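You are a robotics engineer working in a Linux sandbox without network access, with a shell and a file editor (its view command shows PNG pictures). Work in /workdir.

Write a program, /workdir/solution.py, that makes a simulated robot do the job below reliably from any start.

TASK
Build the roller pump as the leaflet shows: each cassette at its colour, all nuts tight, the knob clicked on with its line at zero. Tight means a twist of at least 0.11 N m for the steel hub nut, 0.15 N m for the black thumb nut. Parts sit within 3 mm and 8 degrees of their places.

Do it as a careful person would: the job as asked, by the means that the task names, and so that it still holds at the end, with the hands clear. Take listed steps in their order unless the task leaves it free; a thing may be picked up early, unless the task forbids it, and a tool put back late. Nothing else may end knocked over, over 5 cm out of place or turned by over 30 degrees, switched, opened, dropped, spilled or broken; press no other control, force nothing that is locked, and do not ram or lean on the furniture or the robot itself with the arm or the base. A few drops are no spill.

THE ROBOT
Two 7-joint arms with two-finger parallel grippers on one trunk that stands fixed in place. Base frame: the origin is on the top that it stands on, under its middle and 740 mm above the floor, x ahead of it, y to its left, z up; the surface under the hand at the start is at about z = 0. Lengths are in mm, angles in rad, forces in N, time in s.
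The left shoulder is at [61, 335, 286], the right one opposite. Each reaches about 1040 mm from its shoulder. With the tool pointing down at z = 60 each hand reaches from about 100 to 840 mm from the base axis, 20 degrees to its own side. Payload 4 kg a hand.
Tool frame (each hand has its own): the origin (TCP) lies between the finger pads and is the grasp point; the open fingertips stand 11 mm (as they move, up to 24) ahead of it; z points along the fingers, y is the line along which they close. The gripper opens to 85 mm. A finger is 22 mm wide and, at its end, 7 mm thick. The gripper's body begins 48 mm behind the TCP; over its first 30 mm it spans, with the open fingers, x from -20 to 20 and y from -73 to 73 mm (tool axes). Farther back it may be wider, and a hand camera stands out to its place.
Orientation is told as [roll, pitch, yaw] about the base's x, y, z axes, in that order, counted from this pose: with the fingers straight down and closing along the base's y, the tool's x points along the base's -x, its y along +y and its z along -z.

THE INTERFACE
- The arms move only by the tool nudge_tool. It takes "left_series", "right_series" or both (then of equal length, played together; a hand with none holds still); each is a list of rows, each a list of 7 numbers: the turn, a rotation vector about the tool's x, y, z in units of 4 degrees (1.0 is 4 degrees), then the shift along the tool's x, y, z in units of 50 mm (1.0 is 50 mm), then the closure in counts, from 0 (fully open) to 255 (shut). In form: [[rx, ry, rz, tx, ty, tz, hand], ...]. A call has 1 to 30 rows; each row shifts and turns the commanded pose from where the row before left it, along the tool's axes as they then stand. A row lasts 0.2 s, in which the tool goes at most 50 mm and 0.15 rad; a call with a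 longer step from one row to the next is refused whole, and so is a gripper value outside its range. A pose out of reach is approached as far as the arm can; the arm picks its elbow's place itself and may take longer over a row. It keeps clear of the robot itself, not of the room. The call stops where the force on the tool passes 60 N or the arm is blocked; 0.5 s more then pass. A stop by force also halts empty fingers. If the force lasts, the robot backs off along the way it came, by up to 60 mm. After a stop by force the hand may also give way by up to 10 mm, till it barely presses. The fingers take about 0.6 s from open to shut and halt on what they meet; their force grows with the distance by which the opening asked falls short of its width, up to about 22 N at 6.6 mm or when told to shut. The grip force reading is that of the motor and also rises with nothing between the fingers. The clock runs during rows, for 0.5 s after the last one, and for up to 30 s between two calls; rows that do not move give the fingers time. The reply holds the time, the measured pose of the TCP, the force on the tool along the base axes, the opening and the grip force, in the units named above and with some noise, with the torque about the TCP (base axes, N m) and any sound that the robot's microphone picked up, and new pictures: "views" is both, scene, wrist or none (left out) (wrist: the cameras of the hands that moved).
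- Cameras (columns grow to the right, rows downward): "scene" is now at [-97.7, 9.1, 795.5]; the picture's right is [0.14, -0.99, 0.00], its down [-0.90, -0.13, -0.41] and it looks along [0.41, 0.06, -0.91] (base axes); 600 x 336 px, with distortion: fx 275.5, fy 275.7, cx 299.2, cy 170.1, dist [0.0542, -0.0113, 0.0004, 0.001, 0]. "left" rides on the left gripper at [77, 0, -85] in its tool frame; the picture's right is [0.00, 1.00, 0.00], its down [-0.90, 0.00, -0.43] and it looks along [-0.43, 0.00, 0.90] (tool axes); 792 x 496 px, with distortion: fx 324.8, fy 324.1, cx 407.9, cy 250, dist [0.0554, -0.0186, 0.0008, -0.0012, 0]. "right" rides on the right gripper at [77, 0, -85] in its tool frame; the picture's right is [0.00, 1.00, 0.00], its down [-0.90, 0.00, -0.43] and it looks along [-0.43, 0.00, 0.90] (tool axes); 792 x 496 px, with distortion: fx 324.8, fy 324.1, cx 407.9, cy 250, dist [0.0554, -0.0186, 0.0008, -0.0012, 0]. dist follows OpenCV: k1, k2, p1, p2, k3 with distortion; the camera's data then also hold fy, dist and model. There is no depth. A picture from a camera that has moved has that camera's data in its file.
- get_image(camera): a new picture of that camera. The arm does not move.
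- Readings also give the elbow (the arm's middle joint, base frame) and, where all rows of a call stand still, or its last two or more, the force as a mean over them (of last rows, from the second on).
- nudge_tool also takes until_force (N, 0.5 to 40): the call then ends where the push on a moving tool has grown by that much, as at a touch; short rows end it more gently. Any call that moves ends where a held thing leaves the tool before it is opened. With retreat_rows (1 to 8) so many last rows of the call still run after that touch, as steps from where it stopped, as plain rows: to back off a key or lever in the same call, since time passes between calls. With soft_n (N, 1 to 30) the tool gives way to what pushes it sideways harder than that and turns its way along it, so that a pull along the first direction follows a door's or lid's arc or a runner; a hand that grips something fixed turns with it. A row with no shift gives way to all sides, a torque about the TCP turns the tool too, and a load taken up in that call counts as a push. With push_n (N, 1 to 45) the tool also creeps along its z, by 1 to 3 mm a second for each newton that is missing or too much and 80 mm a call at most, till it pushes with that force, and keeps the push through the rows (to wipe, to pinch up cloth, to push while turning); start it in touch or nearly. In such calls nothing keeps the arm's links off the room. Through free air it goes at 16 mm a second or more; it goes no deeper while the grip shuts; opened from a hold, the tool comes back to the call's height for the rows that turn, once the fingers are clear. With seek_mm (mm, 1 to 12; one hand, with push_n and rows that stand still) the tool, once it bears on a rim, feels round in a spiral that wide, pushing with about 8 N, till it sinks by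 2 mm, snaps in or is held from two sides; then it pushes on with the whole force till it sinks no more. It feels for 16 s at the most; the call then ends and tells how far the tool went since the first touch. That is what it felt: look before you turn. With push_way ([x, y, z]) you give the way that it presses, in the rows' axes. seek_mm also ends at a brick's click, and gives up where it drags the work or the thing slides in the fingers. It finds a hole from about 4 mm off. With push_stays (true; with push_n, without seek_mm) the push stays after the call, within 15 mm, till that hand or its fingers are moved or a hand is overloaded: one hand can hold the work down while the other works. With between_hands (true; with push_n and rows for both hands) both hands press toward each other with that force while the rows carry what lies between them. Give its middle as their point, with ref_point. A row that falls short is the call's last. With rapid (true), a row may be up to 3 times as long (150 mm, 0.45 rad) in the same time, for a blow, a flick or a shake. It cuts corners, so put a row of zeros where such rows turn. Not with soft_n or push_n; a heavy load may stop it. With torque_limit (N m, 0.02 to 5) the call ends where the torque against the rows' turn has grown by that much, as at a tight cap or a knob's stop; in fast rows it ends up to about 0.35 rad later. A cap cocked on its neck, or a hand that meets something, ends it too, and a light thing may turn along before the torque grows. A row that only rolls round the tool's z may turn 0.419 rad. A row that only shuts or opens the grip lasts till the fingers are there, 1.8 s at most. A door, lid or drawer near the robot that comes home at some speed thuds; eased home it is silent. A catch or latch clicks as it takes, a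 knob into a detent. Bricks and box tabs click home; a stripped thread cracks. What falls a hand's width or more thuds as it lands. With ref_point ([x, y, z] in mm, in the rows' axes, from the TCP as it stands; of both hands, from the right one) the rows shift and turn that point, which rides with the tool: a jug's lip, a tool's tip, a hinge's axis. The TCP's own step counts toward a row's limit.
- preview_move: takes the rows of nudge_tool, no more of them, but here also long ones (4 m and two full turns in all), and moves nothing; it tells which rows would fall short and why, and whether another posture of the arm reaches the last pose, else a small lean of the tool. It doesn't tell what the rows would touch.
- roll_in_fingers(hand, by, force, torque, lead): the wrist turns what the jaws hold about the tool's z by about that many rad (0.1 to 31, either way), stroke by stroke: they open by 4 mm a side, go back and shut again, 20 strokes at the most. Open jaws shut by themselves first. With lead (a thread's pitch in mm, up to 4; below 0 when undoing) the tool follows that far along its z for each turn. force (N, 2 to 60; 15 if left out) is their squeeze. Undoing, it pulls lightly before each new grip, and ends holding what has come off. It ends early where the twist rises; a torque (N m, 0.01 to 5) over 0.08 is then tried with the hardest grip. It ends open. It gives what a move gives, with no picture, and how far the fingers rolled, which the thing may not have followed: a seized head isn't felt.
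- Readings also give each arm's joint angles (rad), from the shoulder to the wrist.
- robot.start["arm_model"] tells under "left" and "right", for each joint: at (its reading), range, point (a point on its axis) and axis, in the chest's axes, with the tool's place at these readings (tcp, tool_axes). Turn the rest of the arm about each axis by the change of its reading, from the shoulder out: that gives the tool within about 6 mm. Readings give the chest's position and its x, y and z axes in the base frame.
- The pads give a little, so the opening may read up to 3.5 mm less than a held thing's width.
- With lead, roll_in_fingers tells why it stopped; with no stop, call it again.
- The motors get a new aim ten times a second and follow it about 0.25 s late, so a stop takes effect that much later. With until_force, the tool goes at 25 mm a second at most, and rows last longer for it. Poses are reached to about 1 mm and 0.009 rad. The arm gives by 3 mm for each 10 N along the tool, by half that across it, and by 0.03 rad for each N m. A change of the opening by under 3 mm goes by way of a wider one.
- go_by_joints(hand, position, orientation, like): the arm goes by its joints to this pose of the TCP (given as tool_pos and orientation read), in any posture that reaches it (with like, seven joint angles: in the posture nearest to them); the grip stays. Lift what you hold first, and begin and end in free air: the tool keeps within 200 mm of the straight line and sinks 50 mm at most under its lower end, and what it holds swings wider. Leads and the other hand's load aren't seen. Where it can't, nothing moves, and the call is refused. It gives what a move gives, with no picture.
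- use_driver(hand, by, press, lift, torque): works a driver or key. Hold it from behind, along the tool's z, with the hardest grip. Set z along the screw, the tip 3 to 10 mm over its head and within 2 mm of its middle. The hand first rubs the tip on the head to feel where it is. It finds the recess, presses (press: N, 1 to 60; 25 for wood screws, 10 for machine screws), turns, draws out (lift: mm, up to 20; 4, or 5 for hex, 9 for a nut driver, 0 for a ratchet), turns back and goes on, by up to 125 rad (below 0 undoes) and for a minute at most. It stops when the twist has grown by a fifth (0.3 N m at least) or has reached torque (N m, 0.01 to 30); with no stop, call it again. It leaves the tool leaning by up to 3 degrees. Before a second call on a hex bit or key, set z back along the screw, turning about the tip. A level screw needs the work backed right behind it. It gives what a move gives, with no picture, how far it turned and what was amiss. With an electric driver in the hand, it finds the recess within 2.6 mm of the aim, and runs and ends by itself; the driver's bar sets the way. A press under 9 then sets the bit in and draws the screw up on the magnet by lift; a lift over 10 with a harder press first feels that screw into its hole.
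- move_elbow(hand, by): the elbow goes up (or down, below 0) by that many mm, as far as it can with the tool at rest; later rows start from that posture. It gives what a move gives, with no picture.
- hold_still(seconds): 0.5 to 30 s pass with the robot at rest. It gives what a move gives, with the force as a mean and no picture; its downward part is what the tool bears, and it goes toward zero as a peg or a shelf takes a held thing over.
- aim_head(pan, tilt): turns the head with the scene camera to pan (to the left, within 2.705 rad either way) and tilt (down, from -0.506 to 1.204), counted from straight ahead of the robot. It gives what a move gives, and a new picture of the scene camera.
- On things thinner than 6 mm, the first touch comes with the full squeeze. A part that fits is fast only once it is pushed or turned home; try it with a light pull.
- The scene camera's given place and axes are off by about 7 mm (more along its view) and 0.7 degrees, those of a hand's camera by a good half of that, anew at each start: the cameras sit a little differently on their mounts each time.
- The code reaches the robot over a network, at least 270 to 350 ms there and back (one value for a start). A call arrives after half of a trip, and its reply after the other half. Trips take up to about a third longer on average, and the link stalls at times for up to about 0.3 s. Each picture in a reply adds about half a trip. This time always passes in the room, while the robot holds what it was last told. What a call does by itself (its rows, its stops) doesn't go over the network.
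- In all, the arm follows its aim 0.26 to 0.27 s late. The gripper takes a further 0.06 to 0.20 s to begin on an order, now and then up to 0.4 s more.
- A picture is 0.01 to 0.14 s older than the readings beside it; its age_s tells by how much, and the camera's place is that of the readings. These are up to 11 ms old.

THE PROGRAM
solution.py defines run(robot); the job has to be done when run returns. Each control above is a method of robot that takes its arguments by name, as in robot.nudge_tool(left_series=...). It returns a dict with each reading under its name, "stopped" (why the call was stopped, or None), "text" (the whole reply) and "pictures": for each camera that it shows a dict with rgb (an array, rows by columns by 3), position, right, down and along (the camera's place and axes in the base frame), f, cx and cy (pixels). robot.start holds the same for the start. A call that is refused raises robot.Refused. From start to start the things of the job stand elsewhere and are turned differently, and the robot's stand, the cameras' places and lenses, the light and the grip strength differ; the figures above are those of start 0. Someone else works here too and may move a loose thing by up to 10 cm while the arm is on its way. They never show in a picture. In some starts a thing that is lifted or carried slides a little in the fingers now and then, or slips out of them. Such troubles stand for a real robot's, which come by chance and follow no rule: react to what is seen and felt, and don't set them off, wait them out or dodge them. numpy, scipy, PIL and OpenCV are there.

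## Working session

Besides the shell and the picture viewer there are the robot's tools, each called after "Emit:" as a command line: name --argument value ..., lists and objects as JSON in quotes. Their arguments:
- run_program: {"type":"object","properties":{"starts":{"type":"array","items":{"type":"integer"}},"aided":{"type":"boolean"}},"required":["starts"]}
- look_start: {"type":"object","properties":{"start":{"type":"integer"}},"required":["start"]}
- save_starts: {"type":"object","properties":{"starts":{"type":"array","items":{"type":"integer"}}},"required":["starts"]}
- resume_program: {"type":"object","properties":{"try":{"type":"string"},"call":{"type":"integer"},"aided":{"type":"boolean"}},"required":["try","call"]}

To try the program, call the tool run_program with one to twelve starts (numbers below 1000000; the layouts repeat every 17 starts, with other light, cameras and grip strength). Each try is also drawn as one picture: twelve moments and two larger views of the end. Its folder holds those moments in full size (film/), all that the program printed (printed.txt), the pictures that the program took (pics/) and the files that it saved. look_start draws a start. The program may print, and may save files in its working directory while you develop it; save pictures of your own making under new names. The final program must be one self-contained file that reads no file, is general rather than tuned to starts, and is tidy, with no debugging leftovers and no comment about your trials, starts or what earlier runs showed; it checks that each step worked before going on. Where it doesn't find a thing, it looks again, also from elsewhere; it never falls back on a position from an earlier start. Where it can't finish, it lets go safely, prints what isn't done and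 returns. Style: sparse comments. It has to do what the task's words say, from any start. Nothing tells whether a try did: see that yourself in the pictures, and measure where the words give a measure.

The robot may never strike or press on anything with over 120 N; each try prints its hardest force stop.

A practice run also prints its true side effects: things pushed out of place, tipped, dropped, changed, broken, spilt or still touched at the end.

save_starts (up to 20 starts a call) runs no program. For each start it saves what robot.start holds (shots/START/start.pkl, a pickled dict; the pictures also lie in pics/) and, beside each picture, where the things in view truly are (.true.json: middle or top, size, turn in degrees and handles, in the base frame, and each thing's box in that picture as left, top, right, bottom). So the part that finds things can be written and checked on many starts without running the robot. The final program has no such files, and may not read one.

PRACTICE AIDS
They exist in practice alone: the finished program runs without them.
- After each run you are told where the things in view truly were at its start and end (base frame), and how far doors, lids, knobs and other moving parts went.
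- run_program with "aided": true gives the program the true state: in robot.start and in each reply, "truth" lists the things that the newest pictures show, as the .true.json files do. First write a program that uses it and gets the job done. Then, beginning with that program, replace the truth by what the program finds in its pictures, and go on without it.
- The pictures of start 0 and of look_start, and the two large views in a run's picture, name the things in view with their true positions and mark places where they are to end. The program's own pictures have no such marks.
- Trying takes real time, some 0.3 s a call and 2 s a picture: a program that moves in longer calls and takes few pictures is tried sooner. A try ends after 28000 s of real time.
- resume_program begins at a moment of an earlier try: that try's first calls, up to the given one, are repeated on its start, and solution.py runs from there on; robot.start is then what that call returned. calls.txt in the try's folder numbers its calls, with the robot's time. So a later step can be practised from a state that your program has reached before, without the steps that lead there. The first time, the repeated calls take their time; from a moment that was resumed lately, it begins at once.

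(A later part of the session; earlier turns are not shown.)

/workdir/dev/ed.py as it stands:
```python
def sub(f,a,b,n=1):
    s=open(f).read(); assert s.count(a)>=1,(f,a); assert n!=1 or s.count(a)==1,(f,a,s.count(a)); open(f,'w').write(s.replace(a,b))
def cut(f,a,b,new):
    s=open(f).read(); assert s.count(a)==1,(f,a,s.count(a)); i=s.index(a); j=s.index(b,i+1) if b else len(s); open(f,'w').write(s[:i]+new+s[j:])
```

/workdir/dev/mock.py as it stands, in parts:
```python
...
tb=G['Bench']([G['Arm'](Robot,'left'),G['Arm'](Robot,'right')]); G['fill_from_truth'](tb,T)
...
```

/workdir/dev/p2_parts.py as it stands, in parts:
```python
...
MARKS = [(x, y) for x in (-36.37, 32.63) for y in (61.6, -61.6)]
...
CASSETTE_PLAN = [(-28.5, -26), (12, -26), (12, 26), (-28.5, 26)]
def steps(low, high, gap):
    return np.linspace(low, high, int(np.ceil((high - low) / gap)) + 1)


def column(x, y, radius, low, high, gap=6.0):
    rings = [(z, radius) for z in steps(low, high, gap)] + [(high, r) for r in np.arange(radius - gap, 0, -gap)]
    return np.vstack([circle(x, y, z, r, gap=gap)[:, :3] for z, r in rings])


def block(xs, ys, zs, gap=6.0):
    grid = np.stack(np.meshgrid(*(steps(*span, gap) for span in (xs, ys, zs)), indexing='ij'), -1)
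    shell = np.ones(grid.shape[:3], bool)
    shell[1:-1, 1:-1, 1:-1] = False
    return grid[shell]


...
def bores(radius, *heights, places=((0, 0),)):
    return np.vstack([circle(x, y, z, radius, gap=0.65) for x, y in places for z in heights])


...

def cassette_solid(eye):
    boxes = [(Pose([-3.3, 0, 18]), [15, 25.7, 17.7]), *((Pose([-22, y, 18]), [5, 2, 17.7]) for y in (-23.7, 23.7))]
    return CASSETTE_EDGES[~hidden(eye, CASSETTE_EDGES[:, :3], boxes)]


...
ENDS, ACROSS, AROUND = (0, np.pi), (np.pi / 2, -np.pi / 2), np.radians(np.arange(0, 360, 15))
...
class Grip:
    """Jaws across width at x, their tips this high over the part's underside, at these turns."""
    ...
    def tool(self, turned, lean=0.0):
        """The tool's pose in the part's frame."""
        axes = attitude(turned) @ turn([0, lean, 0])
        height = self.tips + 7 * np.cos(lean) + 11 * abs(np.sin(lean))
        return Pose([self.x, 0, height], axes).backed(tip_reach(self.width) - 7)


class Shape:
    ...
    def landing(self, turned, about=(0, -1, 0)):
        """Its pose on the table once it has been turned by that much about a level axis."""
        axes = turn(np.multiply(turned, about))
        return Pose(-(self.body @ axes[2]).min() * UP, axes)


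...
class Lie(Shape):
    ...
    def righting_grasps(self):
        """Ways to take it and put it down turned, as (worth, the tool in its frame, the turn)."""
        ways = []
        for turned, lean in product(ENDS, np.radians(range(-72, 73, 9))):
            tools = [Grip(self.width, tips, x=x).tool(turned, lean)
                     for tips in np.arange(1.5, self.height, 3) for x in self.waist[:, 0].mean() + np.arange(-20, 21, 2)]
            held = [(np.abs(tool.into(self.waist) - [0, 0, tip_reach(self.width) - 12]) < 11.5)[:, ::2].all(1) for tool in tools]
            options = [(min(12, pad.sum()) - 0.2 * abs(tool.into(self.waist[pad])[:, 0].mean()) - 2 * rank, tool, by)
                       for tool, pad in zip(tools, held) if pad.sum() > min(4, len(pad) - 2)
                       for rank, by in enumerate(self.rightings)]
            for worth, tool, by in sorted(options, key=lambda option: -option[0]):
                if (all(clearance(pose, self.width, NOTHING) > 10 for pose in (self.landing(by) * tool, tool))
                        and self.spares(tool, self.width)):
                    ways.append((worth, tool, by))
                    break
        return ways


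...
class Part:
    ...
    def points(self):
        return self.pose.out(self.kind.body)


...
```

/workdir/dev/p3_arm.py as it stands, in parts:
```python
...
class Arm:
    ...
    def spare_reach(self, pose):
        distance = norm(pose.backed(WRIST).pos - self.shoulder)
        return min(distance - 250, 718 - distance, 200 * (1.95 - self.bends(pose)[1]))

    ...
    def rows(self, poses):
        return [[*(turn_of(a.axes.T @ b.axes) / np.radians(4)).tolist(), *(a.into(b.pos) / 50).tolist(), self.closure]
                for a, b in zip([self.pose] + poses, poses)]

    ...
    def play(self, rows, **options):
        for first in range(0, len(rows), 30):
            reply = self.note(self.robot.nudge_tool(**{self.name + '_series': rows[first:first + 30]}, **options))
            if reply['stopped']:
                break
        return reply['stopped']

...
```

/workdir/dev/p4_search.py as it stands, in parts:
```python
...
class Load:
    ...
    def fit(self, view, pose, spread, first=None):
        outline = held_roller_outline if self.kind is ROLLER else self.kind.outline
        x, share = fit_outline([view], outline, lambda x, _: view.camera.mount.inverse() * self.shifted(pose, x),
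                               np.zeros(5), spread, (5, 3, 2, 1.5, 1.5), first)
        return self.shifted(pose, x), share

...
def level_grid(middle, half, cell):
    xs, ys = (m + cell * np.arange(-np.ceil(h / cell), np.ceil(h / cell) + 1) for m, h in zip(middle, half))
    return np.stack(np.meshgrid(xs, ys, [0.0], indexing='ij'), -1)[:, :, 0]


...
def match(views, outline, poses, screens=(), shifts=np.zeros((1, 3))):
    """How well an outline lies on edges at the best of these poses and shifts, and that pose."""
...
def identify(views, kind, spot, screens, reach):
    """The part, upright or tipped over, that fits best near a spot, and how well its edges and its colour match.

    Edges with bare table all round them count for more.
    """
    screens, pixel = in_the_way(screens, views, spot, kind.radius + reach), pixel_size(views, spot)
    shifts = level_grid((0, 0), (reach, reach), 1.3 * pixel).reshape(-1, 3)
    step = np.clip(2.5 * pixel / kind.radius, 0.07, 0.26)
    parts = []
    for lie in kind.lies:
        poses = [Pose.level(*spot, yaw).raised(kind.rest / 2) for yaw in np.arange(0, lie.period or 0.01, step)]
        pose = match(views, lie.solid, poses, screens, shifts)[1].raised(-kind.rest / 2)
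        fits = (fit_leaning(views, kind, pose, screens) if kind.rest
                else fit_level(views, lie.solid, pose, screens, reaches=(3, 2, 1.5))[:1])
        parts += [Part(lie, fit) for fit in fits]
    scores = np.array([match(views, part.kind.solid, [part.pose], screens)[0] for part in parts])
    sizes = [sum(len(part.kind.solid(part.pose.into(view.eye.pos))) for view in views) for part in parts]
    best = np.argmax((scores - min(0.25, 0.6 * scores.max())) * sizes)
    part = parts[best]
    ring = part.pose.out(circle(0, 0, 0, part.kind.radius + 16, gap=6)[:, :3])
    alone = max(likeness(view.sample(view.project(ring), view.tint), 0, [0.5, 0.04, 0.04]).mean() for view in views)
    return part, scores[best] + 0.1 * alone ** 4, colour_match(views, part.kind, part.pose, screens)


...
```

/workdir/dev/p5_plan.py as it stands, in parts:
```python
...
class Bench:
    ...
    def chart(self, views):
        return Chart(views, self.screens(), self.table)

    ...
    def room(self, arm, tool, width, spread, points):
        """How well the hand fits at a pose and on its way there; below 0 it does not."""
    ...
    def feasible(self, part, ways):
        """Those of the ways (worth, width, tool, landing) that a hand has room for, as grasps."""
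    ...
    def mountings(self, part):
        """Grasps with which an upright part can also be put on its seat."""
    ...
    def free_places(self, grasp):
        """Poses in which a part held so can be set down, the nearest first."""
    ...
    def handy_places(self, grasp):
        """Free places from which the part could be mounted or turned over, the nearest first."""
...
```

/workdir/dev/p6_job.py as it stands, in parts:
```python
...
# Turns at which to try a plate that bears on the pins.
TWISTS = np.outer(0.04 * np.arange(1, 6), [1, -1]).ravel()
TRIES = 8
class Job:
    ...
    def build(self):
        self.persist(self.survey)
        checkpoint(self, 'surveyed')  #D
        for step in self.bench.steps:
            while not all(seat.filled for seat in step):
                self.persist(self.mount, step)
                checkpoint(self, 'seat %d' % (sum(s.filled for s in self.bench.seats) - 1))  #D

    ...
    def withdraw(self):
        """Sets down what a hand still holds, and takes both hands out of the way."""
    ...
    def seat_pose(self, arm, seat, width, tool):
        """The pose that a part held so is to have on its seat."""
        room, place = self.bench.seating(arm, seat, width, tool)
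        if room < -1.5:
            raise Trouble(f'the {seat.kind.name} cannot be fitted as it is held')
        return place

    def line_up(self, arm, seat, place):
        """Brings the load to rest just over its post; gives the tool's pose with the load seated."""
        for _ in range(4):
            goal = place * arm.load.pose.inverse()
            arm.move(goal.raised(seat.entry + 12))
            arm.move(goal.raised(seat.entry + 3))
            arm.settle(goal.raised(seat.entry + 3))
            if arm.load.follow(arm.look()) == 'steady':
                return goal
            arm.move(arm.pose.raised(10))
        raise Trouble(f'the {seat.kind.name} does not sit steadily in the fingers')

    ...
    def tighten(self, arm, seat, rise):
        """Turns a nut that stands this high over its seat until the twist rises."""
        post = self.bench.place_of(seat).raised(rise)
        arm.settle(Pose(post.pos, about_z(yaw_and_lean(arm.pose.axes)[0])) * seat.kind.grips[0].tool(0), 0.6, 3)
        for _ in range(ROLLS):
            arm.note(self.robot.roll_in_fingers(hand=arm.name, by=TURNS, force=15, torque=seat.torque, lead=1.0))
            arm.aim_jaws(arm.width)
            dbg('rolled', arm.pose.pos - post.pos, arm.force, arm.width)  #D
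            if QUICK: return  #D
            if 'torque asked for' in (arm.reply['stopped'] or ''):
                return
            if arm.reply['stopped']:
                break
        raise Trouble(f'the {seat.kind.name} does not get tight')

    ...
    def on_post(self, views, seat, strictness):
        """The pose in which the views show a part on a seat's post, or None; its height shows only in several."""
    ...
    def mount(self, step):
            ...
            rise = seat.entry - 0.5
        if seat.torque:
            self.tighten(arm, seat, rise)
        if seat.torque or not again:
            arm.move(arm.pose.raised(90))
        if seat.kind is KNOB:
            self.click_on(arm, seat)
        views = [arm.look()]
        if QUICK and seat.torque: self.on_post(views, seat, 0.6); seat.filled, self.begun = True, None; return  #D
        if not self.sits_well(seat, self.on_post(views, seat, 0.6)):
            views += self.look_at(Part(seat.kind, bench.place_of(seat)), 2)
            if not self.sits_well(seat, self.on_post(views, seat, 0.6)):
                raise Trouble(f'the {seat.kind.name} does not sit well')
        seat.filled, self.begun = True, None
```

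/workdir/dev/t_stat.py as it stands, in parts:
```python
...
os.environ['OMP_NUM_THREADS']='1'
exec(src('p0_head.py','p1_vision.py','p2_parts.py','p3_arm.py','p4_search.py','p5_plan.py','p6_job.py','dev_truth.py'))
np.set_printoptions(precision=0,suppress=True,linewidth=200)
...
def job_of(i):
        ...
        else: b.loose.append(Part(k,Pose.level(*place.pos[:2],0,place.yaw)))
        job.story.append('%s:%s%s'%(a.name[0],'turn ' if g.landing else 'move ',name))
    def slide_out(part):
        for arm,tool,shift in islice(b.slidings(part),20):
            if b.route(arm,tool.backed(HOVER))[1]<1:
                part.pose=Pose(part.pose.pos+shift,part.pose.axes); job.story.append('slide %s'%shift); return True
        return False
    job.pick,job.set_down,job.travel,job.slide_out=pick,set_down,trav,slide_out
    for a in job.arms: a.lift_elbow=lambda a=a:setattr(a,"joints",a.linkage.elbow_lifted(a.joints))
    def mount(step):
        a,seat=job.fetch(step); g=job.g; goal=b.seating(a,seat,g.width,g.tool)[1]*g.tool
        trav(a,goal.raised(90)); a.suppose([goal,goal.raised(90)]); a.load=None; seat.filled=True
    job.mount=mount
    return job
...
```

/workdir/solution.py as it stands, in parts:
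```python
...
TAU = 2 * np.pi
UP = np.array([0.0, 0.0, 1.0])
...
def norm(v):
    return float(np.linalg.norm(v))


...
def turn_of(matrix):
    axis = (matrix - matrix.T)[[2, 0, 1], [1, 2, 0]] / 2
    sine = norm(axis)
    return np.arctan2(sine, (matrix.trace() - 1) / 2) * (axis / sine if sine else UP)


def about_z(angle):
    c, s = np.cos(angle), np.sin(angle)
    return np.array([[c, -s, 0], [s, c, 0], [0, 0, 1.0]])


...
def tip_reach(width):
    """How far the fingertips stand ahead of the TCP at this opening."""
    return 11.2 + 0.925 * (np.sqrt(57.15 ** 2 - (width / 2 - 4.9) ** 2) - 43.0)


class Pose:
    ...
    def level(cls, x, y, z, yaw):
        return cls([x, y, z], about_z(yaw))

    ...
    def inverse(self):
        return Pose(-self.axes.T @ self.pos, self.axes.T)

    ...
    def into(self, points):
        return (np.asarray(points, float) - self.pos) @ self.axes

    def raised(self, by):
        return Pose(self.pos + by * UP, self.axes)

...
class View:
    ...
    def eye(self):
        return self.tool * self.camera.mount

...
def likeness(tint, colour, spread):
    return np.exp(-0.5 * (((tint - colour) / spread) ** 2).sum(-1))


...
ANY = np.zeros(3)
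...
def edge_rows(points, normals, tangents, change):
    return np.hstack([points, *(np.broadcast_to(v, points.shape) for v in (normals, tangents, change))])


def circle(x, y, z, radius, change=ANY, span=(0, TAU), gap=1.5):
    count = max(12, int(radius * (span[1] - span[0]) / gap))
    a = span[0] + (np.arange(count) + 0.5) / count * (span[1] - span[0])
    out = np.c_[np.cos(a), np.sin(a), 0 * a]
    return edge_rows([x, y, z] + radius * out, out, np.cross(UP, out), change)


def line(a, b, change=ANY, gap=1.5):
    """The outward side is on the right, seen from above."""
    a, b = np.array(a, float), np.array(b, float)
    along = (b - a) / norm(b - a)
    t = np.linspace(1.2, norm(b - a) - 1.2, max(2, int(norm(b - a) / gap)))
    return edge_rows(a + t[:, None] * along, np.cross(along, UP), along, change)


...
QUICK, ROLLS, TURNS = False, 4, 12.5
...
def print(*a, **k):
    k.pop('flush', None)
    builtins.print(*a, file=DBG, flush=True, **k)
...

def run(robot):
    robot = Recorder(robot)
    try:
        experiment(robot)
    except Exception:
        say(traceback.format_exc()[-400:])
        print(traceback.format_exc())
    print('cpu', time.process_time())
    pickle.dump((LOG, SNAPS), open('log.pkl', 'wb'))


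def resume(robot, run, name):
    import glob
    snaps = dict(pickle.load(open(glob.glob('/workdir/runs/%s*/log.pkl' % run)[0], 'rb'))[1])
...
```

```bash
cd /workdir/dev; export OMP_NUM_THREADS=1 OPENBLAS_NUM_THREADS=1; python - <<'E'
from ed import *
f='p6_job.py'
sub(f,"np.arange(1, 6), [1, -1]","np.arange(1, 7), [1, -1]")
sub(f,"for _ in range(ROLLS):","for _ in range(4):")
sub(f,"by=TURNS,","by=2 * TAU,")
sub(f,"            if QUICK: return  #D\n","")
sub(f,"        if QUICK and seat.torque: self.on_post(views, seat, 0.6); seat.filled, self.begun = True, None; return  #D\n","")
open(f,'a').write('''

def run(robot):
    job = Job(robot)
    try:
        job.build()
    except (Stuck, robot.Refused) as reason:
        print(f'Cannot go on: {reason}')
    finally:
        job.withdraw()
    undone = [seat.kind.name for seat in job.bench.seats if not seat.filled]
    print(f"Not fitted, or not tight: {', '.join(undone)}" if undone else 'The pump is built.')
''')
E
cat > final.sh <<'E'
#!/bin/bash
cd /workdir/dev
cat $(ls p[0-9]_*.py) | grep -v '#D$' > ../solution.py
python -m pyflakes ../solution.py; python -c "import ast;ast.parse(open('/workdir/solution.py').read())"
E
chmod +x final.sh; ./final.sh; wc ../solution.py; awk 'length>120{print FILENAME":"FNR": "length": "$0}' p[0-9]_*.py | grep -v '#D$'; python -m pycodestyle --max-line-length=120 ../solution.py 2>&1 | grep -v E501 | head; grep -n '#' ../solution.py
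```

```text
 2046 11968 99549 ../solution.py
p2_parts.py:101: 124:             shown &= (ends[:, 0] > 1) | (np.linalg.norm(eye[:2] - [x, y] + t[:, None] * rays[:, :2], axis=1) > radius - 0.2)
p2_parts.py:110: 121: CASSETTE_EDGES = np.vstack([*(line((*a, z), (*b, z)) for a, b in zip(CASSETTE_PLAN, CASSETTE_PLAN[1:]) for z in (0, 36)),
p2_parts.py:112: 127:                             *(edge_rows(np.linspace((*c, 1), (*c, 35), 24), [*np.sign(c), 0], UP, ANY) for c in CASSETTE_PLAN),
p2_parts.py:186: 129:         return np.maximum(likeness(tint, self.colour, self.spread), 0.5 * likeness(tint + [0.4, 0, 0], self.colour, self.spread))
p2_parts.py:225: 121:                      for tips in np.arange(1.5, self.height, 3) for x in self.waist[:, 0].mean() + np.arange(-20, 21, 2)]
p2_parts.py:226: 129:             held = [(np.abs(tool.into(self.waist) - [0, 0, tip_reach(self.width) - 12]) < 11.5)[:, ::2].all(1) for tool in tools]
p2_parts.py:251: 123:              np.vstack([column(0, 0, 28, 0, 8), column(0, 0, 7.5, 8, 27.5), *(column(x, y, 2.5, 8, 32) for x, y in PINS)]),
p2_parts.py:263: 126:              [Grip(50, -2, ENDS), *(Grip(50, 1.3, ENDS, x) for x in (0, -20, 20, -40, 40, -55, 55))], (50, 0, 6), [], rest=13)
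p2_parts.py:270: 121: REST_BODY = np.vstack([block((-42, 42), (-22, 22), (0, 3)), *(block((x, x + 9), (-22, 22), (0, 13)) for x in (-42, 33))])
p3_arm.py:82: 123:         self.column = np.vstack([column(*self.shoulder[:2], 47, 0, 210, 10), column(*self.shoulder[:2], 62, 220, 345, 14)])
p4_search.py:56: 124:         return max(norm(one.pos - two.pos) / 0.75, norm(turn_of(one.axes @ two.axes.T)) / max(0.03, 0.4 / self.kind.radius))
p4_search.py:121: 122:         worth = [view.shows(spot + kind.top, self.screens).mean() ** 2 / norm(view.eye.pos - spot) for view in self.views]
p4_search.py:164: 121:     pose = match(views, shape.outline, poses, screens, level_grid((0, 0), (reach, reach), 1.3 * pixel).reshape(-1, 3))[1]
p4_search.py:186: 129:             found = Pose.level(*found.pos[:2], pose.pos[2] + kind.rest * (found.pos[2] - pose.pos[2] > kind.rest / 2), found.yaw)
p4_search.py:232: 122:             misses = [np.linalg.norm((blue if m[1] > 0 else orange) - pose.out([*m, 0])[:2], axis=1).min() for m in MARKS]
p5_plan.py:119: 131:                     part, edges, colour = identify(near, kind, spot, chart.screens, 13 if on_drive else 0.5 * kind.face_radius + 5)
p5_plan.py:195: 121:                 failures = sum(norm(goal.pos - bad.pos) < 8 and norm(goal.axes - bad.axes) < 0.45 for bad in self.failed)
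p5_plan.py:230: 129:             return self.feasible(part, [(worth, lie.width, Pose.level(0, 0, 0, yaw) * tool, lie.landing(by, -about_z(yaw)[:, 1]))
p5_plan.py:236: 138:         return self.feasible(part, [(-abs(grip.x) / 20, grip.width, steeper * grip.tool(turned).raised(1.5), lie.landing(roll, (1, 0, 0)))
p5_plan.py:267: 132:                     if all(self.room(arm, Pose(tool.pos + t * shift, tool.axes), 0, 0, points[arm]) > 2 for t in steps(0, 1, 0.25)):
p6_job.py:195: 126:         part, edges, colour = max(fits, key=lambda fit: fit[1] * fit[2] ** 0.25 * (1.2 if fit[0].kind.upright is kind else 1))
p6_job.py:209: 129:         near = [Pose(below.pos, attitude(arm.azimuth(below) - twist)) * Pose([20, 0, 0]) for twist in np.radians([180, 270, 90])]
p6_job.py:210: 125:         near = [(arm, pose) for pose in near if arm.spare_reach(pose) > 0 and clearance(pose, 85, bench.obstacles(arm)) > 20]
p6_job.py:315: 122:             places = islice(bench.free_places(grasp), 0, 45, 3) if grasp.landing else islice(bench.handy_places(grasp), 3)
p6_job.py:357: 122:             for grasp in best_first(grasp for part in parts if part.kind in kinds for grasp in bench.mountings(part)[:3]):
p6_job.py:433: 124:         arm.play(arm.rows([post * Pose.level(0, 0, 0, -0.14 * k) * post.inverse() * start for k in range(1, 13)]), push_n=4)
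p6_job.py:526: 122:             goal = self.seat_pose(arm, seat, grip.width, grip.tool(grip.turns[0])).raised(rise) * grip.tool(grip.turns[0])
python3.13: No module named pycodestyle
22:# ---------------------------------------------------------------- geometry
99:# ---------------------------------------------------------------- pictures
135:        # The camera's reported axes are finer than the tool's orientation reading.
254:# An outline is a table with a row for each sample of an edge: point, outward normal,
255:# tangent, and the change of colour expected along the normal (zero for any).
362:# ---------------------------------------------------------------- parts
363:# A part's origin is the middle of its underside; a cassette's lies under its stud hole.
364:# The drive's origin is on its deck at the centre shaft, with x toward the dial's zero.
484:# Tint against the table; its spread; height, radius and added half length of the face that shows it;
485:# the least match of the outline that counts as the part.
681:# ---------------------------------------------------------------- arms
913:# ---------------------------------------------------------------- finding things
1181:# ---------------------------------------------------------------- planning
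1239:    # What is where
1328:    # Where a hand can go
1519:# ---------------------------------------------------------------- the job
1521:# Places to look from, for the left and the right hand: azimuth, radius and twist.
1526:# Turns at which to try a plate that bears on the pins.
1585:    # Moving and looking
1671:        # Only far views tell a camera's roll from the drive's turn.
1741:    # Taking and setting down
1763:        self.bench.failed.append(grasp.goal)  # until the part is in the hand
1865:    # Fitting
python3.13: No module named pyflakes
```

```bash
cd /workdir/dev; export OMP_NUM_THREADS=1 OPENBLAS_NUM_THREADS=1; python - <<'E'
from ed import *
f='p2_parts.py'
sub(f,"""            shown &= (ends[:, 0] > 1) | (np.linalg.norm(eye[:2] - [x, y] + t[:, None] * rays[:, :2], axis=1) > radius - 0.2)
""","""            passing = np.linalg.norm(eye[:2] - [x, y] + t[:, None] * rays[:, :2], axis=1)
            shown &= (ends[:, 0] > 1) | (passing > radius - 0.2)
""")
cut(f,"CASSETTE_EDGES = np.vstack","\n\ndef cassette_solid","""CASSETTE_EDGES = np.vstack([
    *(line((*a, z), (*b, z)) for a, b in zip(CASSETTE_PLAN, CASSETTE_PLAN[1:]) for z in (0, 36)),
    *(circle(-54, 0, z, 35.5, span=(-0.72, 0.72)) for z in (0, 36)),
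    *(edge_rows(np.linspace((*c, 1), (*c, 35), 24), [*np.sign(c), 0], UP, ANY) for c in CASSETTE_PLAN),
    bores(3.7, 0, 36), bores(3, 0, places=((0, -16), (0, 16)))])
""")
sub(f,"""        return np.maximum(likeness(tint, self.colour, self.spread), 0.5 * likeness(tint + [0.4, 0, 0], self.colour, self.spread))
""","""        lit, shaded = (likeness(tint + [shade, 0, 0], self.colour, self.spread) for shade in (0, 0.4))
        return np.maximum(lit, 0.5 * shaded)
""")
sub(f,"""        ways = []
        for turned, lean in product(ENDS, np.radians(range(-72, 73, 9))):
            tools = [Grip(self.width, tips, x=x).tool(turned, lean)
                     for tips in np.arange(1.5, self.height, 3) for x in self.waist[:, 0].mean() + np.arange(-20, 21, 2)]
            held = [(np.abs(tool.into(self.waist) - [0, 0, tip_reach(self.width) - 12]) < 11.5)[:, ::2].all(1) for tool in tools]
""","""        ways, pads = [], [0, 0, tip_reach(self.width) - 12]
        spots = list(product(np.arange(1.5, self.height, 3), self.waist[:, 0].mean() + np.arange(-20, 21, 2)))
        for turned, lean in product(ENDS, np.radians(range(-72, 73, 9))):
            tools = [Grip(self.width, tips, x=x).tool(turned, lean) for tips, x in spots]
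            held = [(np.abs(tool.into(self.waist) - pads) < 11.5)[:, ::2].all(1) for tool in tools]
""")
sub(f,"column(0, 0, 7.5, 8, 27.5), *(column(x, y, 2.5","column(0, 0, 7.5, 8, 27.5),\n                        *(column(x, y, 2.5")
sub(f,"-55, 55))], (50, 0, 6), [], rest=13)","-55, 55))],\n             (50, 0, 6), [], rest=13)")
sub(f,"(0, 3)), *(block((x, x + 9)","(0, 3)),\n                       *(block((x, x + 9)")
sub('p3_arm.py',"47, 0, 210, 10), column(","47, 0, 210, 10),\n                                 column(")
f='p4_search.py'
sub(f,"""        return max(norm(one.pos - two.pos) / 0.75, norm(turn_of(one.axes @ two.axes.T)) / max(0.03, 0.4 / self.kind.radius))
""","""        angle = norm(turn_of(one.axes @ two.axes.T))
        return max(norm(one.pos - two.pos) / 0.75, angle / max(0.03, 0.4 / self.kind.radius))
""")
sub(f,"/ norm(view.eye.pos - spot) for view in self.views]","/ norm(view.eye.pos - spot)\n                 for view in self.views]")
sub(f,"""    pose = match(views, shape.outline, poses, screens, level_grid((0, 0), (reach, reach), 1.3 * pixel).reshape(-1, 3))[1]
""","""    shifts = level_grid((0, 0), (reach, reach), 1.3 * pixel).reshape(-1, 3)
    pose = match(views, shape.outline, poses, screens, shifts)[1]
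""")
sub(f,"""            found = Pose.level(*found.pos[:2], pose.pos[2] + kind.rest * (found.pos[2] - pose.pos[2] > kind.rest / 2), found.yaw)
""","""            on_rest = found.pos[2] - pose.pos[2] > kind.rest / 2
            found = Pose.level(*found.pos[:2], pose.pos[2] + kind.rest * on_rest, found.yaw)
""")
sub(f,"axis=1).min() for m in MARKS]","axis=1).min()\n                      for m in MARKS]")
f='p5_plan.py'
sub(f,"""                    part, edges, colour = identify(near, kind, spot, chart.screens, 13 if on_drive else 0.5 * kind.face_radius + 5)
""","""                    reach = 13 if on_drive else 0.5 * kind.face_radius + 5
                    part, edges, colour = identify(near, kind, spot, chart.screens, reach)
""")
sub(f,"< 0.45 for bad in self.failed)","< 0.45\n                               for bad in self.failed)")
sub(f,"""            return self.feasible(part, [(worth, lie.width, Pose.level(0, 0, 0, yaw) * tool, lie.landing(by, -about_z(yaw)[:, 1]))
                                        for yaw in lie.yaws[::2] for worth, tool, by in lie.righting_grasps])
""","""            ways = [(worth, lie.width, Pose.level(0, 0, 0, yaw) * tool, lie.landing(by, -about_z(yaw)[:, 1]))
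                    for yaw in lie.yaws[::2] for worth, tool, by in lie.righting_grasps]
            return self.feasible(part, ways)
""")
sub(f,"""        return self.feasible(part, [(-abs(grip.x) / 20, grip.width, steeper * grip.tool(turned).raised(1.5), lie.landing(roll, (1, 0, 0)))
                                    for grip in lie.grips[1:] for turned in grip.turns])
""","""        ways = [(-abs(grip.x) / 20, grip.width, steeper * grip.tool(turned).raised(1.5), lie.landing(roll, (1, 0, 0)))
                for grip in lie.grips[1:] for turned in grip.turns]
        return self.feasible(part, ways)
""")
sub(f,"""                    if all(self.room(arm, Pose(tool.pos + t * shift, tool.axes), 0, 0, points[arm]) > 2 for t in steps(0, 1, 0.25)):
""","""                    way = (Pose(tool.pos + t * shift, tool.axes) for t in steps(0, 1, 0.25))
                    if all(self.room(arm, pose, 0, 0, points[arm]) > 2 for pose in way):
""")
f='p6_job.py'
sub(f,"""        part, edges, colour = max(fits, key=lambda fit: fit[1] * fit[2] ** 0.25 * (1.2 if fit[0].kind.upright is kind else 1))
""","""        worth = [edges * colour ** 0.25 * (1.2 if part.kind.upright is kind else 1) for part, edges, colour in fits]
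        part, edges, colour = fits[np.argmax(worth)]
""")
sub(f,"* Pose([20, 0, 0]) for twist in","* Pose([20, 0, 0])\n                for twist in")
sub(f,"for pose in near if arm.spare_reach(pose) > 0","for pose in near\n                if arm.spare_reach(pose) > 0")
sub(f,"""            places = islice(bench.free_places(grasp), 0, 45, 3) if grasp.landing else islice(bench.handy_places(grasp), 3)
""","""            places = (islice(bench.free_places(grasp), 0, 45, 3) if grasp.landing
                      else islice(bench.handy_places(grasp), 3))
""")
sub(f,"""            for grasp in best_first(grasp for part in parts if part.kind in kinds for grasp in bench.mountings(part)[:3]):
""","""            upright = [part for part in parts if part.kind in kinds]
            for grasp in best_first(grasp for part in upright for grasp in bench.mountings(part)[:3]):
""")
sub(f,"""        arm.play(arm.rows([post * Pose.level(0, 0, 0, -0.14 * k) * post.inverse() * start for k in range(1, 13)]), push_n=4)
""","""        turning = [post * Pose.level(0, 0, 0, -0.14 * k) * post.inverse() * start for k in range(1, 13)]
        arm.play(arm.rows(turning), push_n=4)
""")
sub(f,"""            goal = self.seat_pose(arm, seat, grip.width, grip.tool(grip.turns[0])).raised(rise) * grip.tool(grip.turns[0])
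""","""            tool = grip.tool(grip.turns[0])
            goal = self.seat_pose(arm, seat, grip.width, tool).raised(rise) * tool
""")
E
./final.sh 2>/dev/null; awk 'length>120' ../solution.py | wc -l; python - <<'E'
import ast,re,collections,builtins,symtable
s=open('/workdir/solution.py').read(); t=ast.parse(s)
words=collections.Counter(re.findall(r'[A-Za-z_]\w*',re.sub(r'""".*?"""','',s,flags=re.S)))
print('once:',[w for w,c in words.items() if c==1 and any(isinstance(n,(ast.FunctionDef,ast.ClassDef)) and n.name==w or isinstance(n,ast.Name) and n.id==w and isinstance(n.ctx,ast.Store) or isinstance(n,ast.Attribute) and n.attr==w and isinstance(n.ctx,ast.Store) or isinstance(n,ast.alias) and n.name==w for n in ast.walk(t))])
G={}; exec(s,G)
def walk(tb):
    for sy in tb.get_symbols():
        if sy.is_global() and sy.is_referenced() and sy.get_name() not in G and not hasattr(builtins,sy.get_name()): print('undefined',tb.get_name(),sy.get_name())
    for c in tb.get_children(): walk(c)
walk(symtable.symtable(s,'s','exec'))
for fn in ast.walk(t):
    if isinstance(fn,ast.FunctionDef):
        st={n.id for n in ast.walk(fn) if isinstance(n,ast.Name) and isinstance(n.ctx,ast.Store)}|{a.arg for a in fn.args.args}
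        ld={n.id for n in ast.walk(fn) if isinstance(n,ast.Name) and isinstance(n.ctx,ast.Load)}
        if st-ld-{'_','self'}: print('unused',fn.name,st-ld-{'_','self'})
E
./build.sh x7.py; python mock.py 1 | tail -3; python - <<'E'
import sys; sys.argv=['t','x']
E
sed -i 's/    for a in job.arms: a.lift_elbow=/    for a in job.arms: a.unwind=lambda a=a:setattr(a,"joints",a.easy_joints.copy())\n    for a in job.arms: a.lift_elbow=/' t_stat.py; time python t_stat.py tipped 120
```

```text
0
once: ['numpy', '__mul__', 'run']
undefined top x
undefined top y
undefined top z
undefined top a
undefined top d
unused plate_outline {'eye'}
unused nut_outline {'eye'}
unused knob_outline {'eye'}
open: []
cpu 12.339770555496216 t 485.3499999999951 lifts 4
(13, True, 'thumb nut', 3, array([282., -97.]), 5, ['RISK1.7', 'r:turn thumb nut3', 'l:turn thumb nut2'], 8)
(16, True, 'blue cassette', 1, array([142., -14.]), 47, ['r:move blue cassette1', 'l:move blue cassette1', 'r:turn blue cassette1'], 5)
(28, True, 'orange cassette', 2, array([ 240., -324.]), 32, ['r:turn orange cassette2', 'r:move orange cassette1', 'r:turn orange cassette1'], 2)
(84, True, 'orange cassette', 2, array([ 131., -198.]), 6, ['slide [-25. -43.   0.]', 'l:move orange cassette2', 'l:turn orange cassette2', 'l:turn orange cassette1'], 5)
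1.0 2.3833333333333333
real	2m31.259s
user	4m55.376s
sys	0m0.918s
```

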